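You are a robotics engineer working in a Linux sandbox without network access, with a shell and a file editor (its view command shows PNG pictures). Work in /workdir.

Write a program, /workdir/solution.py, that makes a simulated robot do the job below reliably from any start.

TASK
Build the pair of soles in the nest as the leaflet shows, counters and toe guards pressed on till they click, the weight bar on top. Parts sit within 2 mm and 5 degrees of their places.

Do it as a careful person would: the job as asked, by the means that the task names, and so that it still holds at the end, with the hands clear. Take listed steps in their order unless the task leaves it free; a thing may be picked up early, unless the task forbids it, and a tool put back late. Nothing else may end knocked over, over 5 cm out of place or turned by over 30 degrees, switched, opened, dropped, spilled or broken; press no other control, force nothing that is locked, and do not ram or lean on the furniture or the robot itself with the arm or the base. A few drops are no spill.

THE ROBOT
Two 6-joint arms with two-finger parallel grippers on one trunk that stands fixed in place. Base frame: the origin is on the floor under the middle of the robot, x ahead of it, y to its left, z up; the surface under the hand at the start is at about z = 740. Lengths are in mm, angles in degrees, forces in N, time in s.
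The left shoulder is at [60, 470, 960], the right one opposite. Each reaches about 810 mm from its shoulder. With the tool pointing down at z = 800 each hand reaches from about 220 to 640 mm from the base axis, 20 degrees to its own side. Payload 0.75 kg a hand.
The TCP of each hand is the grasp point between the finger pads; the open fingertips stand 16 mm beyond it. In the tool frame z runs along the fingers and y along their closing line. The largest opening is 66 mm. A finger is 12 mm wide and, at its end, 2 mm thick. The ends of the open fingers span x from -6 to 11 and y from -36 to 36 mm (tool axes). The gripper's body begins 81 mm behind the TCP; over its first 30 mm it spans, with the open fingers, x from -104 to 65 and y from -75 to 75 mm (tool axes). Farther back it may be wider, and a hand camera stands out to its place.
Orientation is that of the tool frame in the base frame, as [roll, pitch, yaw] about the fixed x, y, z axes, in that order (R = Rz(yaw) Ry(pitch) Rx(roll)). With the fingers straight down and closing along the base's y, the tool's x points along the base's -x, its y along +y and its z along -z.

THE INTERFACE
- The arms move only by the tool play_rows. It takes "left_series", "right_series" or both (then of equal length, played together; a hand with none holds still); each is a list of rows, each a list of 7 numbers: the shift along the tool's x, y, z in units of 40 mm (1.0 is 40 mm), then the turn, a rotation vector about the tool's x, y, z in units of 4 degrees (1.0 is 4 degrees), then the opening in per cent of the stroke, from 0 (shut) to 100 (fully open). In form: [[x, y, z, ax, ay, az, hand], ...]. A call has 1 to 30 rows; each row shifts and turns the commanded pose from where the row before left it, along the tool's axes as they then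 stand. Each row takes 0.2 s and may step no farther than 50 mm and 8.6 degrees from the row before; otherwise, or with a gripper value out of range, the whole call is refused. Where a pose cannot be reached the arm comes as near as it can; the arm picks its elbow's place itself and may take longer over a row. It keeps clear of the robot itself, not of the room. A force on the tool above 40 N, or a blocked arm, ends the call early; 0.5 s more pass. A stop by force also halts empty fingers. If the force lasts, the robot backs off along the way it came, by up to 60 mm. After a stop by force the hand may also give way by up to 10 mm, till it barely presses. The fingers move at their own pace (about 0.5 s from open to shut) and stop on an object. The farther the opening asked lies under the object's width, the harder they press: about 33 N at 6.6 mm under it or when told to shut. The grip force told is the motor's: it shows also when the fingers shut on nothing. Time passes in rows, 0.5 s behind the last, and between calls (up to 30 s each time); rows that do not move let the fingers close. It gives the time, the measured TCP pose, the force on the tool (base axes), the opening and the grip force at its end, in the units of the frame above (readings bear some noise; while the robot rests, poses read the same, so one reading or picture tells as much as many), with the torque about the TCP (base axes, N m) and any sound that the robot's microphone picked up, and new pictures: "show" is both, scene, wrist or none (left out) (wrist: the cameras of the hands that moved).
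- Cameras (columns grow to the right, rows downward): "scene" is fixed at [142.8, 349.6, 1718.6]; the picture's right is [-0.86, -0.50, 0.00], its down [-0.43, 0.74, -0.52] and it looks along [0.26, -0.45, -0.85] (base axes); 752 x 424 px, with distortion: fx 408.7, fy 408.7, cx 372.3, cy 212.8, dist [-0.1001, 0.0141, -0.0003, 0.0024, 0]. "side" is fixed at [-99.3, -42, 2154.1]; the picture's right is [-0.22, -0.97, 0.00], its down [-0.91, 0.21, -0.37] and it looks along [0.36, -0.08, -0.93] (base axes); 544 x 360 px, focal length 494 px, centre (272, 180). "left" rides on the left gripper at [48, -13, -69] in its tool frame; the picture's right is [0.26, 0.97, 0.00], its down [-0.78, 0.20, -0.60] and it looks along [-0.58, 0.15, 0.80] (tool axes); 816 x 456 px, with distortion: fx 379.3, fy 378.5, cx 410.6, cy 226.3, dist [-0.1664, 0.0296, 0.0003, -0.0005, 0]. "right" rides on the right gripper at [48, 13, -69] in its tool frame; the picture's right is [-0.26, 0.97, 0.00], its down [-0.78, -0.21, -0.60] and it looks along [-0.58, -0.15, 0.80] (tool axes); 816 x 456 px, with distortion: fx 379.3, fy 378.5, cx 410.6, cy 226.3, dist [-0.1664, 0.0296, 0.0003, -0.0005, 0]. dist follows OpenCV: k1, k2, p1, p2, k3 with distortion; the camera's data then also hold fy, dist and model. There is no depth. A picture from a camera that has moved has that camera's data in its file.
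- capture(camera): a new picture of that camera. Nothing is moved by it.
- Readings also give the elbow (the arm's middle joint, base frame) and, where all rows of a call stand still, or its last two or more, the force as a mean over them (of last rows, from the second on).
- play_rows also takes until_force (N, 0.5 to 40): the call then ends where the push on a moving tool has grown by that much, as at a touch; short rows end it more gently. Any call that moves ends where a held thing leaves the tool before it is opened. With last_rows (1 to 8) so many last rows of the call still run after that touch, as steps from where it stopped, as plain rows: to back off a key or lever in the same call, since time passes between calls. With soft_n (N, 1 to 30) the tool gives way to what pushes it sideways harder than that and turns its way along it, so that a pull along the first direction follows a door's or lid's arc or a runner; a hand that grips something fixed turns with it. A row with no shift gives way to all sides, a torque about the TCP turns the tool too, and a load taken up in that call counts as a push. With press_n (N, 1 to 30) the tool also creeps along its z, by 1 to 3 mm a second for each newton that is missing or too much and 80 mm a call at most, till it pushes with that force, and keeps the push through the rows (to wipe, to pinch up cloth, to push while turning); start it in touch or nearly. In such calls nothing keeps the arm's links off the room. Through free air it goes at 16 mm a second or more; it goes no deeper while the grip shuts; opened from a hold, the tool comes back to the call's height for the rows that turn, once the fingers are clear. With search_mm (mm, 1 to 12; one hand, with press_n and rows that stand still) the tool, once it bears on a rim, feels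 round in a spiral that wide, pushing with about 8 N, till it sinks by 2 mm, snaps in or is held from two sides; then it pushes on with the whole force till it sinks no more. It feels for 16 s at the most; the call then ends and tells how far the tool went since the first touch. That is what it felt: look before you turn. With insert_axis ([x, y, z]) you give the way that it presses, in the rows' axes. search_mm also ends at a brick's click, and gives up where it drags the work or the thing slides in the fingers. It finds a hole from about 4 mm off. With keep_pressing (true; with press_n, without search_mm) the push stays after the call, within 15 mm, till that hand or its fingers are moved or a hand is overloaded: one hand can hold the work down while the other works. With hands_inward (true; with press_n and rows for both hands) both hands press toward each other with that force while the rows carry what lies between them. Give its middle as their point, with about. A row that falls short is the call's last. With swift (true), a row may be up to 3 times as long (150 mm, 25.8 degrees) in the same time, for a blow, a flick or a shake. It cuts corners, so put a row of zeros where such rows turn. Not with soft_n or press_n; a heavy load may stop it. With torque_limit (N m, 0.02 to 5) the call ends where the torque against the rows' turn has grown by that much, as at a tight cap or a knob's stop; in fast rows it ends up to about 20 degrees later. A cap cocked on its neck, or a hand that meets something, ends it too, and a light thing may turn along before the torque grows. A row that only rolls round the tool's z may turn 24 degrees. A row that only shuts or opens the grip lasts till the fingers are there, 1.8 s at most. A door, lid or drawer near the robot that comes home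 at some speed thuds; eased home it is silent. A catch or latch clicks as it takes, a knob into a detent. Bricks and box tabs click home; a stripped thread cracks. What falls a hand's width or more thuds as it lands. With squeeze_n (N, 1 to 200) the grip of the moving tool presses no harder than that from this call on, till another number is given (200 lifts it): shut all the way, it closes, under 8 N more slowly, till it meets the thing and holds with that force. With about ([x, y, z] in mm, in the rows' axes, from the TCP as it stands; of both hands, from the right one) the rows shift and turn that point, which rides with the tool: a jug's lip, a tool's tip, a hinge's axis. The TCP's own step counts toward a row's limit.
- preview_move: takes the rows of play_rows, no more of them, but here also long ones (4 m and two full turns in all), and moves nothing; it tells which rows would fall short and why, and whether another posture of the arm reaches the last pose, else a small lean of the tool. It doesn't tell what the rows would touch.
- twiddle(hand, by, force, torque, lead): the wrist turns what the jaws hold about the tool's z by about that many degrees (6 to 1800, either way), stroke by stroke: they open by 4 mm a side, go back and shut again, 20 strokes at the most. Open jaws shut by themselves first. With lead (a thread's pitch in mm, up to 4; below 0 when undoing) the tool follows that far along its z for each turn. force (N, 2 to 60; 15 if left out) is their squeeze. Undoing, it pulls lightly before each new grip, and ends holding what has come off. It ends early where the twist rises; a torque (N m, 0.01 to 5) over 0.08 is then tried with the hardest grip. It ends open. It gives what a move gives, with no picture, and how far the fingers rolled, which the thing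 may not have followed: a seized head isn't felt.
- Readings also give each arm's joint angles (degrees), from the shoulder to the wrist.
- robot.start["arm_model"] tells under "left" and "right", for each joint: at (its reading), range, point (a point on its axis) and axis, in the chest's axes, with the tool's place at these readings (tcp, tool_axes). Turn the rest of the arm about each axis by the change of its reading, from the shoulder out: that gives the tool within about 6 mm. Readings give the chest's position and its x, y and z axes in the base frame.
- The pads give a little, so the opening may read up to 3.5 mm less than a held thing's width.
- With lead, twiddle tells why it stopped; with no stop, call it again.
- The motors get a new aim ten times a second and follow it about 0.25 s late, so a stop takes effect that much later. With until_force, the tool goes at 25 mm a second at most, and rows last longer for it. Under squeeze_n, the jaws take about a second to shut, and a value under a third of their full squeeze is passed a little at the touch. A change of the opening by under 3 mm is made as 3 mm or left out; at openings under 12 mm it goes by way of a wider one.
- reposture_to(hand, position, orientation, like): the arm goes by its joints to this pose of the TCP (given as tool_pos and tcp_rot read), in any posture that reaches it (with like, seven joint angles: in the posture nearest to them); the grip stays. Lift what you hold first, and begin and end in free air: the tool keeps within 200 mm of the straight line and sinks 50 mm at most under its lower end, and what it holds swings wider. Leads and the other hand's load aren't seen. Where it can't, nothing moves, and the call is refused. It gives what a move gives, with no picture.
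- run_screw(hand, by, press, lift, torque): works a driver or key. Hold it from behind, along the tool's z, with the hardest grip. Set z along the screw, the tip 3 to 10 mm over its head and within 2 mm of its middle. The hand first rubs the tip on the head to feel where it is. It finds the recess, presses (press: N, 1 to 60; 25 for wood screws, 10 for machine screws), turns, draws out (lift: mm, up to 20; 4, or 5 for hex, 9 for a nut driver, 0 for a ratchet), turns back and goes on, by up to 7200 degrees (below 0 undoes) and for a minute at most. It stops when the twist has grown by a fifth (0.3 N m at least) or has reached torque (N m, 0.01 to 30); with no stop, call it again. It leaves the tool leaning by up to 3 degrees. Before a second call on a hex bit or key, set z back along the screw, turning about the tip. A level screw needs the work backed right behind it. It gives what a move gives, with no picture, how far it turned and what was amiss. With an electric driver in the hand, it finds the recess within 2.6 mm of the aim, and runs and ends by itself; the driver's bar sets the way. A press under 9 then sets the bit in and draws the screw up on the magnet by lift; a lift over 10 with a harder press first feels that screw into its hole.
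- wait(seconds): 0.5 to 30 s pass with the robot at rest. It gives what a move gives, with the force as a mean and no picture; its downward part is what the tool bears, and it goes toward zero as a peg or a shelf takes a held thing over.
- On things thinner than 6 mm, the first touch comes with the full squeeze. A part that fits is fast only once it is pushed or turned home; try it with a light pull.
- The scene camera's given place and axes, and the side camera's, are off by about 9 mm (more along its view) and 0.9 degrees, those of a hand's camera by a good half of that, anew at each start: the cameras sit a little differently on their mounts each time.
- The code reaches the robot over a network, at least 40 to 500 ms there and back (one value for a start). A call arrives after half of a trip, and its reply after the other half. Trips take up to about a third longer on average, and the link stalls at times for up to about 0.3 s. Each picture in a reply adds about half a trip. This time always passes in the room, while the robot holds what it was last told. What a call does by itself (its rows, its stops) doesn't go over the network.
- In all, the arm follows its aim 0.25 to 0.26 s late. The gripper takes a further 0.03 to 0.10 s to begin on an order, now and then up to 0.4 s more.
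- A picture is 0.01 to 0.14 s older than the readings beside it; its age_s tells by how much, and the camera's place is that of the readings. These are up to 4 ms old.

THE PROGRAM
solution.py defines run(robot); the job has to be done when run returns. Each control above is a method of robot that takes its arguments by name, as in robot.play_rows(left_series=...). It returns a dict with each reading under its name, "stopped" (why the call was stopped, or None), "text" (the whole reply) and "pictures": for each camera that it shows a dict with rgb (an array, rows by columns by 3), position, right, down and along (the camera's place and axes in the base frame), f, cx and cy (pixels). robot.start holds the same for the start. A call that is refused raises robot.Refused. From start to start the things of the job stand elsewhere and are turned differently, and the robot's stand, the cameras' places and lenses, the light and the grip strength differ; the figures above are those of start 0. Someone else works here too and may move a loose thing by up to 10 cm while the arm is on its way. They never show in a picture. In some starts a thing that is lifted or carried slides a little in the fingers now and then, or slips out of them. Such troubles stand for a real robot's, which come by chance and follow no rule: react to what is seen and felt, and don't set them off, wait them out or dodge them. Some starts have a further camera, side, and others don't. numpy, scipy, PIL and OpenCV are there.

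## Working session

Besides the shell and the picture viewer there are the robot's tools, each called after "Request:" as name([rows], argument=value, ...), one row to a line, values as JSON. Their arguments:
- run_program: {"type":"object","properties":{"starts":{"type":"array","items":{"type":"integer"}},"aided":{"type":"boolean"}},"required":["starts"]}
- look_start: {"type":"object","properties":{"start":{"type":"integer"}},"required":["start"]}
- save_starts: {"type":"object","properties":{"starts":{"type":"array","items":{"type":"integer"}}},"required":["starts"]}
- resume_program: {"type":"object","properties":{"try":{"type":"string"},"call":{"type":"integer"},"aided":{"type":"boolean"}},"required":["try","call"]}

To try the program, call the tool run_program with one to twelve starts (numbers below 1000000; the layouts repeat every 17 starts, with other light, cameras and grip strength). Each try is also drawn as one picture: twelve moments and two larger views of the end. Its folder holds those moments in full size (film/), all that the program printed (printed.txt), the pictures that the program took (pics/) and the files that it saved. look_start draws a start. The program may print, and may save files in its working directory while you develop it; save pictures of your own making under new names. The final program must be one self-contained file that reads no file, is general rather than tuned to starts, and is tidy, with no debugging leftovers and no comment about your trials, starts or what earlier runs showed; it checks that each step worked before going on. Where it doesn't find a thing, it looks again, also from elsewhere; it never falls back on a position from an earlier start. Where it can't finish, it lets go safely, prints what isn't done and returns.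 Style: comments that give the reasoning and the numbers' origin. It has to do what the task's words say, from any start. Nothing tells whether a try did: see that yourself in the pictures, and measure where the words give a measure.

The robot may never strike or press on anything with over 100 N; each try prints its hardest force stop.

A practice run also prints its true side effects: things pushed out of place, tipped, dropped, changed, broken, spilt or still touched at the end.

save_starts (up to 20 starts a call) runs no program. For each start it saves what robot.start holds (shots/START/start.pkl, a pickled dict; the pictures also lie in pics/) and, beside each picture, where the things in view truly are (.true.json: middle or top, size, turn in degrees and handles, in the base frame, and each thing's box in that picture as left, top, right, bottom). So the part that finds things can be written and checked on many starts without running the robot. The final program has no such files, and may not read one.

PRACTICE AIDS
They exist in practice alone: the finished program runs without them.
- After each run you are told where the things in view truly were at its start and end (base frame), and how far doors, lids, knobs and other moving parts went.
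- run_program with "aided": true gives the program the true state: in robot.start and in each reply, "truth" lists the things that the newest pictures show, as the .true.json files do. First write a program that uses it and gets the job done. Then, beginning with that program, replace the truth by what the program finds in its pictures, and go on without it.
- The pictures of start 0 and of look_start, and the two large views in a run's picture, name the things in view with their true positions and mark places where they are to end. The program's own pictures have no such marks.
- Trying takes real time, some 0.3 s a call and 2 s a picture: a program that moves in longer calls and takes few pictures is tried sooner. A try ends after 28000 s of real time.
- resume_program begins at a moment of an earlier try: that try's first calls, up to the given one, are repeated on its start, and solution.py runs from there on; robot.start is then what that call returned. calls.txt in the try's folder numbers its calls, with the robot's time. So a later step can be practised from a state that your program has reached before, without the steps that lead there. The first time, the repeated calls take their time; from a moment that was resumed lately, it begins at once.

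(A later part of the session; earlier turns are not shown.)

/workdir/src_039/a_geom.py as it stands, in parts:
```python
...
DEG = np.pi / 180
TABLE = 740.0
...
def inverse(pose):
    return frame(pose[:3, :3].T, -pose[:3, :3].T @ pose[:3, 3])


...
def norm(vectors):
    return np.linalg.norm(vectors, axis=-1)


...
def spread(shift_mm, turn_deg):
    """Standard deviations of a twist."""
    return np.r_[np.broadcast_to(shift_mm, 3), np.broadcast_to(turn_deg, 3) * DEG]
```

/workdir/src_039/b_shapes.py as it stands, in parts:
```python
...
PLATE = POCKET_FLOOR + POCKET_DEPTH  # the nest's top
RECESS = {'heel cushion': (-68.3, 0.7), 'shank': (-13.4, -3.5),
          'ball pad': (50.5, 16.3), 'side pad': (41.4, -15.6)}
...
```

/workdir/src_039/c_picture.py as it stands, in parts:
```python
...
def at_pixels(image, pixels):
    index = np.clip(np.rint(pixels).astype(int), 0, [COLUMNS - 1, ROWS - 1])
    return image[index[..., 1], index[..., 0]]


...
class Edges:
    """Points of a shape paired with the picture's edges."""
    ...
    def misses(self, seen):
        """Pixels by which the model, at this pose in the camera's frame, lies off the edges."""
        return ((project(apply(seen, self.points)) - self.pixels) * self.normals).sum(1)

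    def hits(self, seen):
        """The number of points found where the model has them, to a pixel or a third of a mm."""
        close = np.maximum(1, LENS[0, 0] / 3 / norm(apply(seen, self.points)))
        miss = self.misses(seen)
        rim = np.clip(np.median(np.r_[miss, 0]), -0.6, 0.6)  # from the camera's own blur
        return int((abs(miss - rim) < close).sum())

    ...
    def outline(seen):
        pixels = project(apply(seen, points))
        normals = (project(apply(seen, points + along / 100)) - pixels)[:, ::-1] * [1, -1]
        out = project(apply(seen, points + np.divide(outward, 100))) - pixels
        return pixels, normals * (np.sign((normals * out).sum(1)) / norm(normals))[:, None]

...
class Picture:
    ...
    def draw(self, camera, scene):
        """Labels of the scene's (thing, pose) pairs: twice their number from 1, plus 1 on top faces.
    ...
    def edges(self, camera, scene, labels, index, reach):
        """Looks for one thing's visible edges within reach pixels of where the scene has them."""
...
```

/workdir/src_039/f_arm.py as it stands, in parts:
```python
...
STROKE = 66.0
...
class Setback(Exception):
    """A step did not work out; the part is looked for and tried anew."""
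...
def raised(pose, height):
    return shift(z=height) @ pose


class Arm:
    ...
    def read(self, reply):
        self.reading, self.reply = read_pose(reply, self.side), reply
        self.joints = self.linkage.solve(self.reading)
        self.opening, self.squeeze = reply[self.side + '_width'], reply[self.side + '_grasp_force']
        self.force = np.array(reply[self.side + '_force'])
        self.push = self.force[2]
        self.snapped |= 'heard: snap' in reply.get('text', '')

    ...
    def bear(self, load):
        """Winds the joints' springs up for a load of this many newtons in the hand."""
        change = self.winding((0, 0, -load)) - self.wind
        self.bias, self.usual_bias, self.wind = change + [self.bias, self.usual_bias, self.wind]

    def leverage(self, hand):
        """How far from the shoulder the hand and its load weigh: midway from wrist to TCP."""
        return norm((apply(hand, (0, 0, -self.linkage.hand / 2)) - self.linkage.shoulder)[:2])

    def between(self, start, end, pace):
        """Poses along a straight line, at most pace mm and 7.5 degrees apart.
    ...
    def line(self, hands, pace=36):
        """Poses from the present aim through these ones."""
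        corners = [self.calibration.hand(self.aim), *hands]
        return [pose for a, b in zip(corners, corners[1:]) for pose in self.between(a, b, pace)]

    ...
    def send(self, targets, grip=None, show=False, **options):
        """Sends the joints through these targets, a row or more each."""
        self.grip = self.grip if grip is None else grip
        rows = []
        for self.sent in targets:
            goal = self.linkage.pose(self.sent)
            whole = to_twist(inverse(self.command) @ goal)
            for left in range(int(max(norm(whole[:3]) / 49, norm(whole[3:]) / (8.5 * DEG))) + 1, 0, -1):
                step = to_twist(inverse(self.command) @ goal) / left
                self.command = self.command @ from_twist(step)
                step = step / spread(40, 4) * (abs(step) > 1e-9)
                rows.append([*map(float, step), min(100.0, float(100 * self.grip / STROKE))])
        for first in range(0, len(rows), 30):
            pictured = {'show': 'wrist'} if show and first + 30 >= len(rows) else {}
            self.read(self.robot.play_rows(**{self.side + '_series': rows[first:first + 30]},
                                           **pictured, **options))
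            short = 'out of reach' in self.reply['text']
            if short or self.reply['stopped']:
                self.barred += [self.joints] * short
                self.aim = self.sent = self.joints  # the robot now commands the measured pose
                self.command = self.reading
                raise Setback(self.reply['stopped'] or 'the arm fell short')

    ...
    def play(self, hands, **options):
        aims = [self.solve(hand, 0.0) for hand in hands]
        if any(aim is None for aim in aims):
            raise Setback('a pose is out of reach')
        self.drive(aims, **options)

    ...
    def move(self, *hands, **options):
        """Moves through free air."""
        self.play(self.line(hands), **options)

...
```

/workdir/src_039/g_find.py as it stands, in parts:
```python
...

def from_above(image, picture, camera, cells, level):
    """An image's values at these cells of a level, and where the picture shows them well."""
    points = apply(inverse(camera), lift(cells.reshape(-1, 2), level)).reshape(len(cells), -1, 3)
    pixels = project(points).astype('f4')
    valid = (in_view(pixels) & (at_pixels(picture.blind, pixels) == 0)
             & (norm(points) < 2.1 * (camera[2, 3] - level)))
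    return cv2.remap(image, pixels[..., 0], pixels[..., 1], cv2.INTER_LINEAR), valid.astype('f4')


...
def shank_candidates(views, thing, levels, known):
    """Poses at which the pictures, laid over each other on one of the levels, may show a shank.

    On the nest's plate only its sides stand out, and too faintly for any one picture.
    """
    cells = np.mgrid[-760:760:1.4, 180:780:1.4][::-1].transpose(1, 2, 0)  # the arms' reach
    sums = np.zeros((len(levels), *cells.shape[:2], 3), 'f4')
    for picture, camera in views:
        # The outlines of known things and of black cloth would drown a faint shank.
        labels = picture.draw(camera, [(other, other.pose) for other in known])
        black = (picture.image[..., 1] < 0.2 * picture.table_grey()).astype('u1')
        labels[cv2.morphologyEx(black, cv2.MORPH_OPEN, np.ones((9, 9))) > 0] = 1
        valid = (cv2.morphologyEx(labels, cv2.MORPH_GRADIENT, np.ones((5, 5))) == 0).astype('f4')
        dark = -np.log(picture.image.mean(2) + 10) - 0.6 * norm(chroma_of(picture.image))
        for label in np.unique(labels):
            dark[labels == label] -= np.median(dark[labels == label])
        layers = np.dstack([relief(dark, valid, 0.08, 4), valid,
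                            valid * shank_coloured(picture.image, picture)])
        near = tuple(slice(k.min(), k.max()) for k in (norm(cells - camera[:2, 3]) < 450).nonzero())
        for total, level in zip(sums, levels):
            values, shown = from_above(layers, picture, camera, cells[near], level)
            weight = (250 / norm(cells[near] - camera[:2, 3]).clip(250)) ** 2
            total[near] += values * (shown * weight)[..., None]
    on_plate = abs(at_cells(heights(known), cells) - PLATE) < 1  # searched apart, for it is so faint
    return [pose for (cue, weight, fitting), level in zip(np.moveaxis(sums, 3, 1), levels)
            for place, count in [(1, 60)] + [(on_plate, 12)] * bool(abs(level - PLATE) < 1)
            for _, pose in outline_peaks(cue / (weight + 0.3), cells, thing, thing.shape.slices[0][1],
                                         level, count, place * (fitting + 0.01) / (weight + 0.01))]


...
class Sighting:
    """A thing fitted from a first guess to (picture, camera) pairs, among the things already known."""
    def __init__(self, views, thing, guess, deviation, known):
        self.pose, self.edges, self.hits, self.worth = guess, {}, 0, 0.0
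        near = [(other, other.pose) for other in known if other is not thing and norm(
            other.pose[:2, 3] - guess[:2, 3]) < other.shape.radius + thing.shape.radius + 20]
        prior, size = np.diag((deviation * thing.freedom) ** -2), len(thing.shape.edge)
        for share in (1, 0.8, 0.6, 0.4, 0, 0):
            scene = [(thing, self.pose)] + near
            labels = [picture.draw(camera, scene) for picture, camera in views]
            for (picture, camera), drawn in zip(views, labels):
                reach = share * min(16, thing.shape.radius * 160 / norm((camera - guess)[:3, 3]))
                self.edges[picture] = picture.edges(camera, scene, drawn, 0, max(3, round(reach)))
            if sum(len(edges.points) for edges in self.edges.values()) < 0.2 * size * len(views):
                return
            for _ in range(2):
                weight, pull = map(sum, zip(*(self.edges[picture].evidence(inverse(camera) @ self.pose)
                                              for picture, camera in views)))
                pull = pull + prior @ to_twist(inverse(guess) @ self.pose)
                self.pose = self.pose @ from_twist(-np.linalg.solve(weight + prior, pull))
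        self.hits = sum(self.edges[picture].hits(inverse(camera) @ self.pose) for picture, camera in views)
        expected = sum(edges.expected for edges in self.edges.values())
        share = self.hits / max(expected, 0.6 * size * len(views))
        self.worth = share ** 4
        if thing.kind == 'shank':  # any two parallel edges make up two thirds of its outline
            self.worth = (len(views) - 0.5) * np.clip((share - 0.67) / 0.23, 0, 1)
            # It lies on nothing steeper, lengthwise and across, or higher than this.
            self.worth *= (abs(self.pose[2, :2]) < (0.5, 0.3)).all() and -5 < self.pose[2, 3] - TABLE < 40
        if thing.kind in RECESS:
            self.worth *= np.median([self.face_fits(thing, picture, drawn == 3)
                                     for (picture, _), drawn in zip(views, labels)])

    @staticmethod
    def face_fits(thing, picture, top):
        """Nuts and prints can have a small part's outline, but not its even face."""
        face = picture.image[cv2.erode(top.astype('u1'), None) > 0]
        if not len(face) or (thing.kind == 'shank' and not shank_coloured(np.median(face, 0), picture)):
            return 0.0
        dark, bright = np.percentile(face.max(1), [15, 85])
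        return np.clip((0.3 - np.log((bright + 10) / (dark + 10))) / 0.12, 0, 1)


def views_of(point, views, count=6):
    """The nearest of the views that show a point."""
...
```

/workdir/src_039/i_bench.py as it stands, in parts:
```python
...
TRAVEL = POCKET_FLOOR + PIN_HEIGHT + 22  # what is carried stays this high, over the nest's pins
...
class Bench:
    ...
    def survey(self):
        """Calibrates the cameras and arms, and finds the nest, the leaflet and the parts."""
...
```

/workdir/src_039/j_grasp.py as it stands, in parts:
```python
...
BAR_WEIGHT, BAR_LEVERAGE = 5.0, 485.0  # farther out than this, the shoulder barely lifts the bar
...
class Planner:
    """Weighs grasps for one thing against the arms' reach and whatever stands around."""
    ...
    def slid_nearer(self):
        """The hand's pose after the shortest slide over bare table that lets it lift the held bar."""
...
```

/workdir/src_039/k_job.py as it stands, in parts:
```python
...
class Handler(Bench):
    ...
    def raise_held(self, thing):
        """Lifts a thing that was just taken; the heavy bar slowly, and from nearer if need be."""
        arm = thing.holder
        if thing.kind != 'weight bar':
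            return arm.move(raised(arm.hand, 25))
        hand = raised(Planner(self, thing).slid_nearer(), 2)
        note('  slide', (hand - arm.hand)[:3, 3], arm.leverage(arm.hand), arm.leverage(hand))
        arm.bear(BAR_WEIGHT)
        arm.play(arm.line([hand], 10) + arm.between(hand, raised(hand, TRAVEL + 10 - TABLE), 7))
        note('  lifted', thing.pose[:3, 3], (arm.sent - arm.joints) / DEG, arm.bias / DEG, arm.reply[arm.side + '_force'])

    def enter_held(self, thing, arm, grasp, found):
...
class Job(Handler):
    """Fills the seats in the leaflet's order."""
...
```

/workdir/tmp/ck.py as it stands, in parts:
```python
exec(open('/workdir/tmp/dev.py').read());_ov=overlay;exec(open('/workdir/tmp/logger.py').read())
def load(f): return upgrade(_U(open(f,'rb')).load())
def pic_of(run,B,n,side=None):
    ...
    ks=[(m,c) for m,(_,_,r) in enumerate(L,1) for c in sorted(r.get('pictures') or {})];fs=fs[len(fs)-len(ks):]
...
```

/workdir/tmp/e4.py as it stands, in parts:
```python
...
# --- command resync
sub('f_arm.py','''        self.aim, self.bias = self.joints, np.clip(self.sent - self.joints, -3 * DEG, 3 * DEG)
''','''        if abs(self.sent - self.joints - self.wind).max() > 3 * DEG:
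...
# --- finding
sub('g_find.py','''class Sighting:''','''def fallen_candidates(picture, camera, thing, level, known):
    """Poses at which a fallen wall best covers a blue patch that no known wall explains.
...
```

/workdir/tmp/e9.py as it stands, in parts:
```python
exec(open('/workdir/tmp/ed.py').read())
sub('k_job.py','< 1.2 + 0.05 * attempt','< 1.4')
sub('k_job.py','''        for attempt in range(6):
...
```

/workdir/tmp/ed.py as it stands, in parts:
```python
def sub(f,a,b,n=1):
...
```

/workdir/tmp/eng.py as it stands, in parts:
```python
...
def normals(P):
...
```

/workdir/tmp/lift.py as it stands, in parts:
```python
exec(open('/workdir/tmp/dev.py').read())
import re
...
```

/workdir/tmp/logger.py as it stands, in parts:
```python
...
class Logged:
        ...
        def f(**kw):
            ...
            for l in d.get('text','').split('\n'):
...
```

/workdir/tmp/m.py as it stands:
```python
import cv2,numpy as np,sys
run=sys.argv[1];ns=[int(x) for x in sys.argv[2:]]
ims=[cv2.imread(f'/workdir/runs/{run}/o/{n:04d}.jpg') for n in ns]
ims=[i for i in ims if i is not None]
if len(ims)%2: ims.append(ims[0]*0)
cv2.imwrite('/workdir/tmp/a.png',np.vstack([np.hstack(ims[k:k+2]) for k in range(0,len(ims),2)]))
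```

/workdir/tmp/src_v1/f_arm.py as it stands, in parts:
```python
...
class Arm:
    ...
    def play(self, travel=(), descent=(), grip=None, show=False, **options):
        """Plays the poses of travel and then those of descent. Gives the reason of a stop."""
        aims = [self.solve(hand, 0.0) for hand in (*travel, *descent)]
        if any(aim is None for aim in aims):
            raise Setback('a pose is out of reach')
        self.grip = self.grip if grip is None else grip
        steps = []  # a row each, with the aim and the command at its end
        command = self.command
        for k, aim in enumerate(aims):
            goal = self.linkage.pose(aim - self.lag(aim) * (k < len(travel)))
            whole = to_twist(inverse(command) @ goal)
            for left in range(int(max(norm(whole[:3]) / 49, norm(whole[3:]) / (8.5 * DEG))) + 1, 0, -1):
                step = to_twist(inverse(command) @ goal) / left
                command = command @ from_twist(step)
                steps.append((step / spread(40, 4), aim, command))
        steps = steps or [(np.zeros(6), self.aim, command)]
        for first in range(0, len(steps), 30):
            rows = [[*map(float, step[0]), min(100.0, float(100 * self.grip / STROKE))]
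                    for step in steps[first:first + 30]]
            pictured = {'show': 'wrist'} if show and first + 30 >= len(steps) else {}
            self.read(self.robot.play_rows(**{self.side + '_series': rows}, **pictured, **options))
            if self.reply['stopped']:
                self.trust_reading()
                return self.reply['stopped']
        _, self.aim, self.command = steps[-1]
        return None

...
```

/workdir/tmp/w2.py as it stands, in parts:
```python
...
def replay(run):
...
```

```bash
cd /workdir; python tmp/m.py 039_start52 37 49 59 197; grep -v servo runs/039_start52/out.txt | sed -n '20,48p' | cut -c1-160; tail -22 runs/039_start52/out.txt | cut -c1-200
```

```text
  34   132  carry shank [ 233.9  -226.23  750.75] right [ 420. -380.  740.] 45.0
  37   174  view (31, 43) [ 1.12 -1.11  0.    0.    0.   -0.29] [ 235.04 -227.31  750.75]
  38   177  view (29, 43) [ 0.63 -0.15  0.01  0.    0.    0.11] [ 235.68 -227.46  750.76]
  41   182    dip 1.92 7.8
  42   184    dip 1.93 11.9
  43   185    dip 2.01 14.8
  44   186    dip 2.1 18.5
   ## stopped stopped in row 1 (right hand): the force on the tool passed its limit at 40 N (the readings are from after the stop); the commanded pose is now th
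  45   189 SETBACK stopped in row 1 (right hand): the force on the tool passed its limit at 40 N (the readings are from after the stop); the commanded pose is n
  46   190  carry shank [ 235.68 -227.46  750.76] right [ 260. -360.  740.] 0.0
  48   208  view (35, 60) [-1.97  0.28 -0.    0.   -0.   -0.16] [ 233.7  -227.21  750.76]
  49   211  view (35, 60) [-0.23  0.12  0.01  0.   -0.   -0.08] [ 233.47 -227.09  750.76]
  51   214    dip 1.77 4.3
  52   216    dip 1.85 8.2
  53   217    dip 1.83 7.6
  54   218    dip 1.84 11.1
  55   220  grip 0.0 14.0 25.6 [-0.12  0.81  0.64] 11.2
  55   220 SETBACK the fingers did not find it
  56   222  carry shank [ 233.47 -227.09  750.76] right [ 440. -380.  740.] 135.0
  58   240  view (25, 27) [ 1.9  -0.44  0.    0.   -0.    1.43] [ 235.37 -227.51  750.77]
  59   242  view (30, 37) [ 1.33 -0.    0.01  0.    0.   -1.38] [ 236.7  -227.46  750.78]
  62   247    dip 2.2 5.5
  63   249    dip 2.2 6.5
  64   250    dip 2.2 15.4
  65   251    dip 2.18 15.6
  66   257  grip 15.1 14.0 12.7 [1.59 1.56 1.09] 17.6
  71   271    dip 0.1 0.6
  73   273 outsole left [293.01 102.52 740.35] cost 5.44 left -10.0
  75   281  view (190, 190) [-0.25 -0.08  0.01  0.    0.   -0.07] [292.77 102.41 740.36]
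 292   821    dip 0.95 1.6
 293   822    dip 0.43 2.9
 294   824  grip 0.0 14.0 11.3 [-1.   -0.89 -0.65] 1.7
 294   824 SETBACK the fingers did not find it
 295   826 shank left [ 234.98 -226.09  751.79] cost 6.03 right 0.0
 297   837  view (32, 43) [ 1.15 -0.87  0.01  0.    0.    0.66] [ 236.13 -226.96  751.8 ]
 298   839  view (29, 43) [ 0.97 -0.02  0.03  0.    0.   -0.33] [ 237.1  -226.97  751.83]
 298   839    servo [-1.36 -1.36] 2.0 -1.26 0.0
 299   841    servo [-0.29  0.47] 0.57 -1.34 0.18
 301   844    dip 0.88 3.4
 302   845    dip 0.87 7.6
 303   847    dip 0.9 9.5
 304   848    dip 0.88 17.0
 305   849    dip 0.88 9.3
 306   852  grip 0.1 14.0 2.9 [-1.14  0.79 -0.29] 8.1
 306   852 SETBACK the fingers did not find it
   ## stopped stopped in row 2 (right hand): the force on the tool passed its limit at 68 N (the readings are from after the stop); the commanded pose is now the measured one
Withdrawing: stopped in row 2 (right hand): the force on the tool passed its limit at 68 N (the readings are from after the stop); the commanded pose is now the measured one
 309   860 END the fingers did not find it ['left shank', 'right shank', 'left heel cushion', 'right heel cushion', 'left side pad', 'right side pad', 'left ball pad', 'right ball pad', 'left toe guar
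 309   860 FINAL left [-0.4 -0.3] [-0.7  0.2]
 309   860 FINAL right [-0.  -0.2] [-0.4 -0.7]
cpu 250.82694225 sim 859.9
```

View /workdir/tmp/a.png

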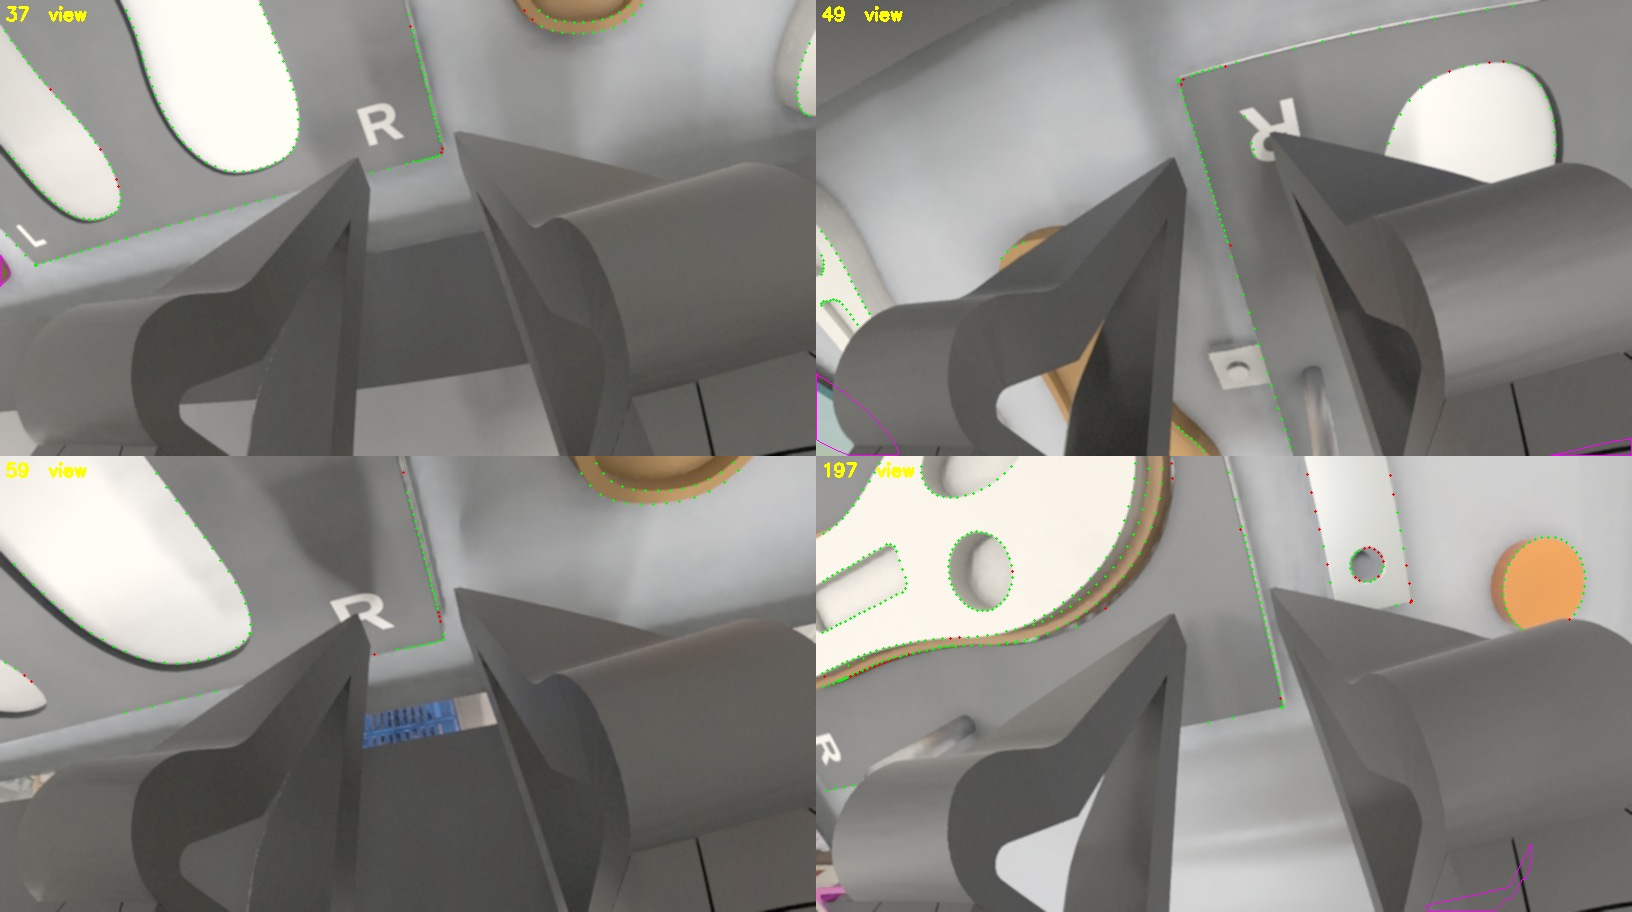

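```bash
cd /workdir; cat > tmp/replay.py <<'E'
exec(open('/workdir/tmp/ck.py').read())
def note(*a,**k): pass
def checkpoint(j): pass
class Fake:
    class Refused(Exception): pass
    def __init__(s,run):
        s.start,s.L=pickle.load(open(run+'/log.pkl','rb'));s.n=0
        fs=[f for f in sorted(glob.glob(run+'/pics/*.png'),key=lambda f:(int(os.path.basename(f).split('_')[0]),f)) if '/000_' not in f]
        ks=[(m,c) for m,(_,_,r) in enumerate(s.L,1) for c in sorted(r.get('pictures') or {})]
        s.f=dict(zip(ks,fs[len(fs)-len(ks):]))
    def next(s,**kw):
        s.n+=1;r=dict(s.L[s.n-1][2])
        r['pictures']={c:{'rgb':cv2.imread(s.f[s.n,c])[...,::-1]} for c in r.get('pictures') or {}}
        return r
    play_rows=capture=next
E
cat > tmp/z1.py <<'E'
exec(open('/workdir/tmp/replay.py').read())
_S=Sighting
class Done(Exception): pass
_sightings=sightings
def sightings(views,thing,above,known):
    if thing.kind!='shank': return _sightings(views,thing,above,known)
    guesses = shank_candidates(views, thing, above + np.array([TABLE + 1, TABLE + 6, PLATE]), known)
    out=[];behind={}
    for g in guesses:
        shown=views_of(g[:3,3],views)
        if not shown: continue
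        s=Sighting(shown,thing,g,spread((3,3,4),15),known)
        if not s.hits: continue
        rows=[]
        for p,c in shown:
            if p not in behind:
                behind[p]=cv2.morphologyEx(p.draw(c,[(o,o.pose) for o in known])//2,cv2.MORPH_GRADIENT,np.ones((5,5)))>0
            e=s.edges[p];seen=inverse(c)@s.pose;b=at_pixels(behind[p],e.pixels)
            rows.append((e.hits(seen),e.expected,int(b.sum()),Edges(e.points[~b],e.pixels[~b],e.normals[~b],0,3).hits(seen)))
        out.append((s.worth,s.pose,np.array(rows),len(thing.shape.edge)))
    pickle.dump(out,open('/workdir/tmp/sh_%s.pkl'%os.path.basename(run),'wb'));raise Done
for run in sys.argv[1:]:
    try: Job(Fake(run)).survey()
    except Done: pass
E
ls -d runs/039_start* runs/036_start* runs/031_start* | xargs -P2 -n4 timeout 560 python tmp/z1.py 2>&1 | tail; ls tmp/sh_* | wc -l
```

```text
Still running in the background as job /tmp/bash_jobs.1000/46556f7f78e3 (pid 22110).
```

```bash
cd /workdir; ls tmp/sh_* | wc -l; ps aux | grep z1.py | head -5
```

```text
24
agent    22115  0.0  0.0   3528  2396 ?        S    03:08   0:00 xargs -P2 -n4 timeout 560 python tmp/z1.py
agent    22737  0.0  0.0   7696  3220 ?        S    03:30   0:00 timeout 560 python tmp/z1.py runs/039_start53 runs/039_start54 runs/039_start55 runs/039_start56
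agent    22741  0.0  0.0   7696  3220 ?        S    03:30   0:00 timeout 560 python tmp/z1.py runs/039_start57 runs/039_start58 runs/039_start59 runs/039_start60
```

```bash
cd /workdir; cat > tmp/z2.py <<'E'
import pickle,sys,numpy as np
np.set_printoptions(precision=1,suppress=True,linewidth=200)
S,L=pickle.load(open(sys.argv[1]+'/log.pkl','rb'))
for n in map(int,sys.argv[2:]):
    name,kw,r=L[n-1];side='left' if 'left_series' in kw else 'right'
    rows=np.array(kw.get(side+'_series',[]))
    print(n,name,len(rows),r.get(side+'_tool_pos'),r.get(side+'_tcp_rot'),r.get(side+'_force'),r.get(side+'_width'),r.get(side+'_grasp_force'),(r.get('stopped') or '')[:80]);print('     ',(rows[:3]*[40,40,40,4,4,4,.66]).tolist().__repr__()[:0],*(rows[:3]*[40,40,40,4,4,4,.66]))
E
python tmp/z2.py runs/039_start52 43 44 45 46 65 66 67 68 304 305 306 307 308 309
```

```text
43 play_rows 3 [234.2, -234.2, 768.0] [177.8, 1.6, 1.2] [-6.1, -7.0, 14.8] 24.8 0.1 
       [-1.6  2.1  4.4 -0.7 -0.5  0.  25. ] [ 0.  0.  0. -0. -0.  0. 25.] [ 1.  -1.3 -2.8  0.4  0.3 -0.  25. ]
44 play_rows 3 [234.3, -234.1, 768.1] [177.7, 1.5, 1.2] [-4.4, -7.6, 18.5] 24.3 0.1 
       [-1.4  1.8  3.8 -0.6 -0.4  0.  25. ] [ 0. -0.  0. -0. -0.  0. 25.] [ 1.  -1.3 -2.8  0.4  0.3 -0.  25. ]
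45 play_rows 1 [234.0, -232.7, 768.0] [177.7, 1.5, 1.2] [-2.0, -1.3, 2.5] 0.9 0.1 stopped in row 1 (right hand): the force on the tool passed its limit at 40 N (t
       [-0.  0.  0.  0.  0. -0.  0.]
46 play_rows 1 [234.2, -236.1, 768.2] [177.2, 1.8, 1.0] [2.4, -2.2, 9.9] 8.2 0.0 
       [ 0.  -0.  -0.   0.   0.  -0.   8.9]
65 play_rows 3 [238.0, -230.4, 772.5] [179.2, 22.1, 0.9] [-1.0, -3.3, 15.6] 24.8 0.2 
       [-0.3  1.6  4.2 -0.5 -0.6  0.2 25. ] [ 0.  0.  0. -0. -0.  0. 25.] [ 0.2 -1.3 -3.4  0.4  0.4 -0.1 25. ]
66 play_rows 1 [237.8, -229.8, 772.6] [179.2, 22.1, 0.8] [1.4, -0.6, 17.6] 15.1 12.7 
       [ 0.  0.  0.  0.  0. -0.  0.]
67 play_rows 3 [239.8, -232.6, 796.0] [179.0, 22.0, 0.6] [-2.9, -3.3, -0.9] 0.0 2.3 
       [ -7.2  -5.5 -41.3   2.1   2.2  -0.2   0. ] [-0.  0. -0.  0.  0. -0.  0.] [-1.1  2.5  9.2 -0.8 -1.1  0.1  0. ]
68 play_rows 30 [416.0, -373.0, 833.0] [-177.1, 18.6, 157.3] [-8.9, -3.6, 0.9] 0.0 1.7 
       [ -8.   -1.7 -27.9   0.6   0.9  -0.1   0. ] [ -7.7   0.7 -19.4  -0.1   0.1   0.    0. ] [ 5.4  5.6  0.3  2.8 -0.1  7.2  0. ]
304 play_rows 3 [234.8, -234.1, 768.0] [177.5, 1.6, 1.2] [-0.2, -1.5, 17.0] 24.4 0.1 
       [-1.4  1.8  4.  -0.6 -0.5  0.  25. ] [ 0. -0.  0. -0. -0.  0. 25.] [ 1.  -1.3 -2.8  0.4  0.3 -0.  25. ]
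305 play_rows 3 [234.7, -234.3, 768.0] [177.5, 1.7, 1.2] [-2.7, -3.2, 9.3] 25.1 0.0 
       [-1.3  1.6  3.6 -0.5 -0.4  0.  25. ] [ 0.  0.  0. -0. -0.  0. 25.] [ 1.  -1.3 -2.8  0.4  0.3 -0.  25. ]
306 play_rows 1 [234.3, -232.7, 768.0] [177.7, 1.6, 1.2] [-1.3, 1.9, 8.1] 0.1 2.9 
       [-0.  0. -0.  0.  0. -0.  0.]
307 play_rows 1 [234.5, -235.1, 768.2] [177.2, 1.9, 1.1] [-3.2, -4.1, 11.8] 7.9 0.2 
       [ 0.  -0.   0.  -0.   0.   0.   8.1]
308 play_rows 29 [233.9, -248.4, 769.9] [175.6, 2.6, -0.3] [-2.7, -3.9, 1.2] 39.1 0.2 stopped in row 2 (right hand): the force on the tool passed its limit at 68 N (t
       [  0.8  -0.6 -43.3   1.    0.8   0.1  66. ] [ -1.9   2.5 -35.5  -0.    0.   -0.   66. ] [ 0.6 14.8 -3.8 -0.2 -0.6  7.7 66. ]
309 play_rows 28 [316.9, -511.6, 998.8] [178.9, -3.0, -179.0] [-6.1, 1.4, -2.5] 66.0 0.2 
       [ -2.7   2.5 -43.2   1.    0.4  -0.3  66. ] [ -1.9   2.9 -31.8  -0.    0.   -0.   66. ] [ 1.2 15.1 -3.8 -0.1 -0.7  8.2 66. ]
```

```bash
cd /workdir; sleep 330; ls tmp/sh_* | wc -l; cat > tmp/z3.py <<'E'
exec(open('/workdir/tmp/dev.py').read())
for f in sorted(glob.glob('tmp/sh_*.pkl')):
    out=pickle.load(open(f,'rb'));rows=[]
    for w,pose,r,size in out:
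        h,e,b,h2=r.sum(0);n=len(r)
        s1=h/max(e,.6*size*n);s2=h2/max(e-b,.6*size*n)
        rows.append((w,pose,n,s1,s2,b/max(e,1)))
    rows.sort(key=lambda x:(-x[0],-x[3]));keep=[]
    for x in rows:
        if all(norm(x[1][:2,3]-k[1][:2,3])>14 for k in keep): keep.append(x)
    print(f[7:-4].replace('_start',':'),*['(%4.0f,%4.0f,%3.0f) w%.1f n%d %.2f>%.2f'%(*x[1][:3,3],x[0],x[2],x[3],x[4]) for x in keep[:4] if x[0]>0],sep=' | ')
E
python tmp/z3.py
```

```text
30
031:18 | ( 509,-480,742) w5.5 n6 0.93>0.93 | ( 679, 182,740) w2.5 n3 1.00>1.00
031:22 | ( 563, 401,739) w5.5 n6 0.97>0.97 | ( 547,-500,739) w4.5 n5 1.00>1.00 | ( 678, 685,743) w0.1 n1 0.74>0.71
031:23 | ( 418, -45,751) w5.5 n6 0.91>0.92 | ( 515, 524,739) w4.5 n5 1.00>1.00
031:24 | ( 492, 334,740) w5.5 n6 1.00>1.00 | ( 295,-278,744) w5.5 n6 0.98>0.98 | ( 285,-178,750) w2.0 n6 0.75>0.04
031:25 | ( 355,  61,752) w5.0 n6 0.88>0.90 | ( 430,-486,739) w4.5 n5 0.96>0.96 | ( 227,-179,748) w2.3 n6 0.77>0.02
031:28 | ( 443,-201,740) w5.5 n6 1.00>1.00 | ( 638, 283,740) w3.5 n4 0.99>0.99
031:30 | ( 579,-317,740) w5.5 n6 1.00>1.00 | ( 522, 280,740) w5.5 n6 0.99>0.99
031:32 | ( 442,  77,748) w5.5 n6 0.96>0.96 | ( 409,-188,752) w5.4 n6 0.89>0.78 | ( 779,  94,748) w0.2 n1 0.77>0.77
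031:33 | ( 459, 189,740) w5.5 n6 1.00>1.00 | ( 649,-249,740) w3.5 n4 0.92>0.92
031:34 | ( 450, -80,752) w5.5 n6 0.99>0.96 | ( 467,-516,748) w4.3 n6 0.85>0.85 | ( 283,-326,749) w0.9 n6 0.71>0.02
036:35 | ( 509,-479,742) w5.5 n6 0.94>0.94 | ( 678, 182,740) w2.5 n3 1.00>1.00 | ( 701, 710,741) w0.1 n1 0.81>0.81 | ( 684, 698,749) w0.1 n1 0.74>0.74
036:36 | ( 588,-236,740) w5.5 n6 1.00>1.00 | ( 315, 369,740) w4.5 n5 0.98>0.98 | ( 278,-226,748) w3.0 n5 0.82>0.03 | ( 738, 685,753) w0.0 n1 0.67>0.67
036:37 | ( 435, 156,740) w5.5 n6 1.00>1.00 | ( 340,-263,749) w2.8 n6 0.79>0.80
036:38 | ( 554, 458,739) w5.5 n6 0.98>0.98 | ( 303,-204,748) w2.5 n6 0.78>0.78 | ( 775,-192,751) w0.0 n1 0.77>0.77
036:39 | ( 547,-500,739) w5.5 n6 0.96>0.96 | ( 562, 402,739) w5.5 n6 0.96>0.96
036:41 | ( 490, 338,740) w5.5 n6 1.00>1.00 | ( 294,-275,744) w5.5 n6 0.98>0.98 | ( 284,-176,749) w2.0 n6 0.75>0.06
036:43 | ( 424,-367,740) w5.5 n6 1.00>1.00 | ( 603, 207,738) w3.5 n4 1.00>1.00 | ( 230,-279,748) w1.6 n4 0.77>0.02 | ( 427,-261,748) w0.9 n6 0.71>0.00
036:44 | ( 466,-459,740) w5.5 n6 1.00>1.00 | ( 619, 101,740) w3.5 n4 1.00>1.00 | ( 228,-275,750) w0.5 n6 0.69>0.05
036:46 | ( 613, 311,740) w5.5 n6 1.00>1.00 | ( 349,-109,740) w5.5 n6 0.96>0.97
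036:48 | ( 432, 184,740) w5.5 n6 1.00>1.00 | ( 345,-303,752) w3.7 n6 0.83>0.70 | ( 439, 731,738) w0.2 n1 0.81>0.81 | ( 440, 714,749) w0.1 n1 0.73>0.73
039:49 | ( 442,  76,748) w5.5 n6 0.99>0.99 | ( 408,-189,752) w5.5 n6 0.92>0.84 | ( 344, 687,742) w0.0 n2 0.67>0.66
039:50 | ( 460, 187,740) w5.5 n6 1.00>1.00 | ( 650,-251,740) w3.5 n4 0.90>0.90
039:51 | ( 450, -81,752) w5.5 n6 1.00>1.00 | ( 467,-517,748) w4.7 n6 0.87>0.87 | ( 283,-326,748) w0.9 n6 0.71>0.02
039:52 | ( 509,-479,742) w4.5 n5 0.95>0.95 | ( 234,-227,748) w1.8 n5 0.76>0.02 | ( 678, 183,740) w0.5 n1 1.00>1.00 | ( 656, 688,743) w0.0 n1 0.71>0.71
039:53 | ( 588,-236,740) w5.5 n6 1.00>1.00 | ( 315, 369,740) w5.5 n6 0.96>0.97 | ( 279,-226,749) w0.3 n6 0.68>0.04
039:54 | ( 435, 156,740) w5.5 n6 1.00>1.00 | ( 340,-262,749) w3.5 n6 0.82>0.82 | ( 230,-227,748) w1.3 n6 0.73>0.02
039:55 | ( 554, 459,740) w5.5 n6 0.99>0.99 | ( 229,-126,748) w2.9 n5 0.82>0.03 | ( 303,-203,748) w2.3 n6 0.77>0.77
039:57 | ( 418, -45,751) w5.5 n6 0.92>0.92 | ( 515, 524,739) w4.5 n5 1.00>1.00 | ( 237, 117,748) w2.6 n6 0.78>0.04
039:58 | ( 490, 336,740) w5.5 n6 0.99>0.99 | ( 294,-277,744) w5.5 n6 0.98>0.98 | ( 284,-177,749) w1.5 n6 0.73>0.04
039:59 | ( 430,-485,739) w5.5 n6 0.99>0.98 | ( 355,  62,751) w5.2 n6 0.89>0.90
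```

```bash
cd /workdir; cat > tmp/e10.py <<'E'
exec(open('/workdir/tmp/ed.py').read())
sub('g_find.py','''def from_above(''','''def borders(labels):
    """Where a drawing is within 2 pixels of an outline."""
    return cv2.morphologyEx(labels, cv2.MORPH_GRADIENT, np.ones((5, 5))) > 0


def from_above(''')
sub('g_find.py',"valid = (cv2.morphologyEx(labels, cv2.MORPH_GRADIENT, np.ones((5, 5))) == 0).astype('f4')","valid = (~borders(labels)).astype('f4')")
sub('g_find.py','''        if thing.kind in RECESS:
            self.worth *= np.median''','''        if thing.kind == 'shank' and self.worth:  # the plate's rim has its colour and half its outline
            self.worth *= sum(self.own_hits(*view, near) for view in views) > 0.3 * self.hits
        if thing.kind in RECESS:
            self.worth *= np.median''')
sub('g_find.py','''    @staticmethod
    def face_fits''','''    def own_hits(self, picture, camera, others):
        """The number of edge points that a picture confirms, and not by another thing's outline."""
        edges = self.edges[picture]
        own = ~at_pixels(borders(picture.draw(camera, others) // 2), edges.pixels)
        return (own & (abs(edges.misses(inverse(camera) @ self.pose)) < 1)).sum()

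    @staticmethod
    def face_fits''')
sub('f_arm.py','''        self.grip = self.grip if grip is None else grip
        rows = []
''','''        steps = []
''')
sub('f_arm.py','''                step = step / spread(40, 4) * (abs(step) > 1e-9)
                rows.append([*map(float, step), min(100.0, float(100 * self.grip / STROKE))])
''','''                steps.append(step / spread(40, 4) * (abs(step) > 1e-9))
        before, self.grip = self.grip, self.grip if grip is None else grip
        # Down among things, opening fingers could wedge; so on a longer way they wait for 3 rows.
        rows = [[*map(float, step), min(100.0, float(before if k < 3 < len(steps) else self.grip) / 0.66)]
                for k, step in enumerate(steps)]
'''.replace('float(before if k < 3 < len(steps) else self.grip) / 0.66)]','float(grips[k] * 100 / STROKE))]').replace('''        rows = [[*map(float, step), min(100.0, float(grips[k] * 100 / STROKE))]
                for k, step in enumerate(steps)]
''','''        grips = [before if k < 3 < len(steps) else self.grip for k in range(len(steps))]
        rows = np.c_[steps, np.minimum(np.divide(grips, STROKE), 1) * 100].tolist()
'''))
sub('k_job.py','''        if thing.kind != 'weight bar':
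            return arm.move(raised(arm.hand, 25))
        hand = raised(Planner(self, thing).slid_nearer(), 2)
        note('  slide', (hand - arm.hand)[:3, 3], arm.leverage(arm.hand), arm.leverage(hand))
        arm.bear(BAR_WEIGHT)
        arm.play(arm.line([hand], 10) + arm.between(hand, raised(hand, TRAVEL + 10 - TABLE), 7))
        note('  lifted', thing.pose[:3, 3], (arm.sent - arm.joints) / DEG, arm.bias / DEG, arm.reply[arm.side + '_force'])
''','''        if thing.kind == 'weight bar':
            hand = raised(Planner(self, thing).slid_nearer(), 2)
            note('  slide', (hand - arm.hand)[:3, 3], arm.leverage(arm.hand), arm.leverage(hand))
            arm.bear(BAR_WEIGHT)
            arm.play(arm.line([hand], 10) + arm.between(hand, raised(hand, TRAVEL + 10 - TABLE), 7))
        else:
            arm.move(raised(arm.hand, 25))
        if arm.opening < 0.4 * thing.grasp.width:
            raise Setback('it has slipped out of the fingers')
''')
E
python tmp/e10.py; sed -n '/def send/,/def drive/p' src/f_arm.py
cat > tmp/z4.py <<'E'
exec(open('/workdir/tmp/replay.py').read())
class Done(Exception): pass
_sightings=sightings
def sightings(views,thing,above,known):
    r=_sightings(views,thing,above,known)
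    if thing.kind!='shank': return r
    print(run[5:],*['(%4.0f,%4.0f,%3.0f) w%.1f'%(*g[0].pose[:3,3],sum(s.worth for s in g)) for g in r],sep=' | ');raise Done
for run in sys.argv[1:]:
    try: Job(Fake(run)).survey()
    except Done: pass
E
ls -d runs/039_start52 runs/039_start55 runs/036_start48 runs/031_start32 runs/036_start36 runs/039_start57| xargs -P2 -n3 timeout 560 python tmp/z4.py 2>&1 | tail;  grep -h "shank\|SETBACK" runs/039_start55/out.txt | cut -c1-150 | head -30
```

```text
    def send(self, targets, grip=None, show=False, **options):
        """Sends the joints through these targets, a row or more each."""
        steps = []
        for self.sent in targets:
            goal = self.linkage.pose(self.sent)
            whole = to_twist(inverse(self.command) @ goal)
            for left in range(int(max(norm(whole[:3]) / 49, norm(whole[3:]) / (8.5 * DEG))) + 1, 0, -1):
                step = to_twist(inverse(self.command) @ goal) / left
                self.command = self.command @ from_twist(step)
                steps.append(step / spread(40, 4) * (abs(step) > 1e-9))
        before, self.grip = self.grip, self.grip if grip is None else grip
        # Down among things, opening fingers could wedge; so on a longer way they wait for 3 rows.
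        grips = [before if k < 3 < len(steps) else self.grip for k in range(len(steps))]
        rows = np.c_[steps, np.minimum(np.divide(grips, STROKE), 1) * 100].tolist()
        for first in range(0, len(rows), 30):
            pictured = {'show': 'wrist'} if show and first + 30 >= len(rows) else {}
            self.read(self.robot.play_rows(**{self.side + '_series': rows[first:first + 30]},
                                           **pictured, **options))
            short = 'out of reach' in self.reply['text']
            if short or self.reply['stopped']:
                self.barred += [self.joints] * short
                self.aim = self.sent = self.joints  # the robot now commands the measured pose
                self.command = self.reading
                raise Setback(self.reply['stopped'] or 'the arm fell short')

    def drive(self, aims, **options):
039_start52 | ( 509,-479,742) w4.5 | ( 678, 183,740) w0.5 | ( 656, 688,743) w0.0
039_start55 | ( 554, 459,740) w5.5 | ( 303,-203,748) w2.3
039_start57 | ( 418, -45,751) w5.5 | ( 515, 524,739) w4.5
031_start32 | ( 442,  77,748) w5.5 | ( 409,-188,752) w5.4 | ( 779,  94,748) w0.2
036_start36 | ( 588,-236,740) w5.5 | ( 315, 369,740) w4.5
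036_start48 | ( 432, 184,740) w5.5 | ( 345,-303,752) w3.7 | ( 439, 731,738) w0.2 | ( 607,-302,738) w0.1
  34   126 shank [554.29 458.86 740.04]
  34   126 shank [ 303.2  -203.16  748.4 ]
  53   195  carry shank [ 303.5  -203.6   748.41] right [ 420. -300.  740.] 135.0
 150   399 shank left [554.55 458.08 740.04] cost 0.31 left 0.0
 172   444 RESULT shank left True
 172   444 shank right [ 420.65 -300.69  739.94] cost 0.15 right 0.0
 203   502 RESULT shank right True
```

```bash
cd /workdir; for r in runs/039_start*; do echo "== $r nudges $(grep -c ' nudge' $r/out.txt)"; grep -h "SETBACK\|RESULT.*False\|tamp\|doubt" $r/out.txt | cut -c1-110 | head -8; done | grep -v "did not find"; grep -h "drift\|nudge\|closed\|FINAL\|plan" runs/039_start50/out.txt runs/039_start55/out.txt | cut -c1-200
```

```text
== runs/039_start49 nudges 2
== runs/039_start50 nudges 1
 110   312 RESULT midsole left False
 112   320   tamp left midsole left [1.01 4.47] [283.85 109.19 786.2 ]
 177   440   doubt (26, 53)
 234   578 SETBACK it is not where it was
== runs/039_start51 nudges 3
  55   195   doubt (62, 143)
 454  1009 SETBACK stopped in row 8 (left hand): the held thing left the tool; the commanded pose is now the m
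== runs/039_start52 nudges 0
  45   189 SETBACK stopped in row 1 (right hand): the force on the tool passed its limit at 40 N (the readings
 174   515 SETBACK it is not where it was
== runs/039_start53 nudges 1
 157   400   doubt (27, 54)
 161   406   doubt (25, 54)
 274   668 SETBACK it is not where it was
== runs/039_start54 nudges 3
 104   324   doubt (40, 212)
 439  1067   doubt (0, 73)
 439  1067 SETBACK a pose is out of reach
== runs/039_start55 nudges 2
  96   298   doubt (25, 158)
 143   381 RESULT midsole right False
 145   388   tamp right midsole right [1.02 4.16] [226.21 -58.67 786.05]
 451  1004   doubt (0, 66)
== runs/039_start56 nudges 3
== runs/039_start57 nudges 1
== runs/039_start58 nudges 2
 117   344 RESULT midsole left False
 119   352   tamp left midsole left [1.14 4.77] [290.05  10.96 786.52]
 362   864   doubt (20, 47)
 427   950 SETBACK it does not go in
== runs/039_start59 nudges 3
 127   359 RESULT midsole left False
 129   366   tamp left midsole left [1.41 4.97] [226.98   8.74 786.84]
== runs/039_start60 nudges 2
 113   318   doubt (65, 129)
 125   339 RESULT midsole left False
 127   346   tamp left midsole right [1.1  4.83] [ 228.9  -119.3   786.82]
 162   408 RESULT midsole right False
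 165   416   tamp right midsole right [1.3  5.12] [ 227.41 -217.03  787.02]
 510  1142 SETBACK stopped in row 5 (left hand): the held thing left the tool; the commanded pose is now the m
 533  1154  drift left 0.83 [-0.3 -0.2] [0.1 0.2] [0.4 0.8] [0.1 1.1] [0.6 0.1] [ 0.  -0.1] [ 0.2 -1. ] [-0.2  0.4] [0.1 0.7]
 563  1214  drift right 1.17 [-0.  -0.2] [-0.2  0.4] [-0.4 -0.3] [-0.4  0. ] [-0.5  1.5] [-0.8  1.1] [-0.3  0.7] [-0.4 -0.3] [-1.  -0.3]
 563  1214  plan 0.73
 569  1225   nudge right toe guard right -20.0 [  5.39 -33.68  32.44] [ 0.51 -0.71  0.  ] 30.0 6.08 10.45 [0.16 0.87 0.09]
 570  1227   closed 19.16 19.0 0.1
 574  1237  drift right 0.99 [ 0.3 -0.1] [0.1 0.2] [-0.1 -0.4] [-0.1 -0.1] [-0.3  1.3] [-0.5  1. ] [-0.   0.4] [-0.2 -0.5] [-0.8 -0.5]
 611  1314 FINAL left [ 0.3 -0.2] [0.5 0.2] [0.7 1.1] [0.4 1.7] [0.9 0.1] [ 0.2 -0.2] [ 0.2 -1. ] [-0.2  1.1] [0.3 0.9]
 611  1314 FINAL right [-0.5  0.4] [-0.6  0.6] [-0.8  0. ] [-0.8  0.5] [-1.   1.7] [-1.2  1.3] [-0.6  0.5] [-0.7  0. ] [-1.6  0.3]
 475  1043  drift left 1.78 [ 1.  -0.1] [ 1.5 -0. ] [ 1.1 -0.2] [ 2.  -1.4] [1.3 1.1] [1.5 0.6] [0.9 0.2] [ 0.9 -0.5] [0.6 0. ]
 475  1043  plan 1.01
 479  1051   nudge left toe guard left -10.0 [10.19 -0.68 31.73] [-1.66 -0.31  0.  ] 30.0 5.4 9.68 [0.1  0.07 0.19]
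 480  1053   closed 15.98 15.2 0.2
 484  1063  drift left 0.99 [-0.5  0.1] [0.  0.1] [-0.4 -0.1] [ 0.5 -1.2] [-0.2  1.2] [-0.   0.6] [-0.5  0.2] [-0.6 -0.4] [-0.8  0.2]
 512  1117  drift right 1.2 [0.7 0.3] [0.6 0.6] [ 0.4 -0. ] [0.5 0.1] [1.2 1.1] [0.4 0.6] [0.6 1.2] [0.2 0.2] [0.7 0.5]
 512  1117  plan 0.49
 519  1134   nudge right toe guard left -28.0 [-0.08 20.91 32.62] [-0.59 -0.9   0.  ] 28.8 6.14 10.03 [ 0.13 -0.62  0.03]
 520  1136   closed 17.9 18.4 0.3
 525  1152  drift right 0.55 [0.1 0.1] [0.  0.2] [-0.2 -0.3] [-0.1 -0. ] [0.6 0.5] [-0. -0.] [0.  0.2] [-0.2  0.1] [0.3 0.3]
 547  1204 FINAL left [-0.3 -0.4] [-0.4 -0.9] [-0.4 -0.5] [ 0.5 -1.5] [-0.2  0.8] [-0.1  0.2] [-0.3  0.4] [-0.9 -0.3] [-0.7 -0.4]
 547  1204 FINAL right [-0.  -0.4] [ 0.1 -0.1] [-0.1 -0.6] [ 0.  -0.3] [0.7 0.3] [ 0.1 -0.3] [0.1 0. ] [-0.  -0.2] [0.5 0.2]
```

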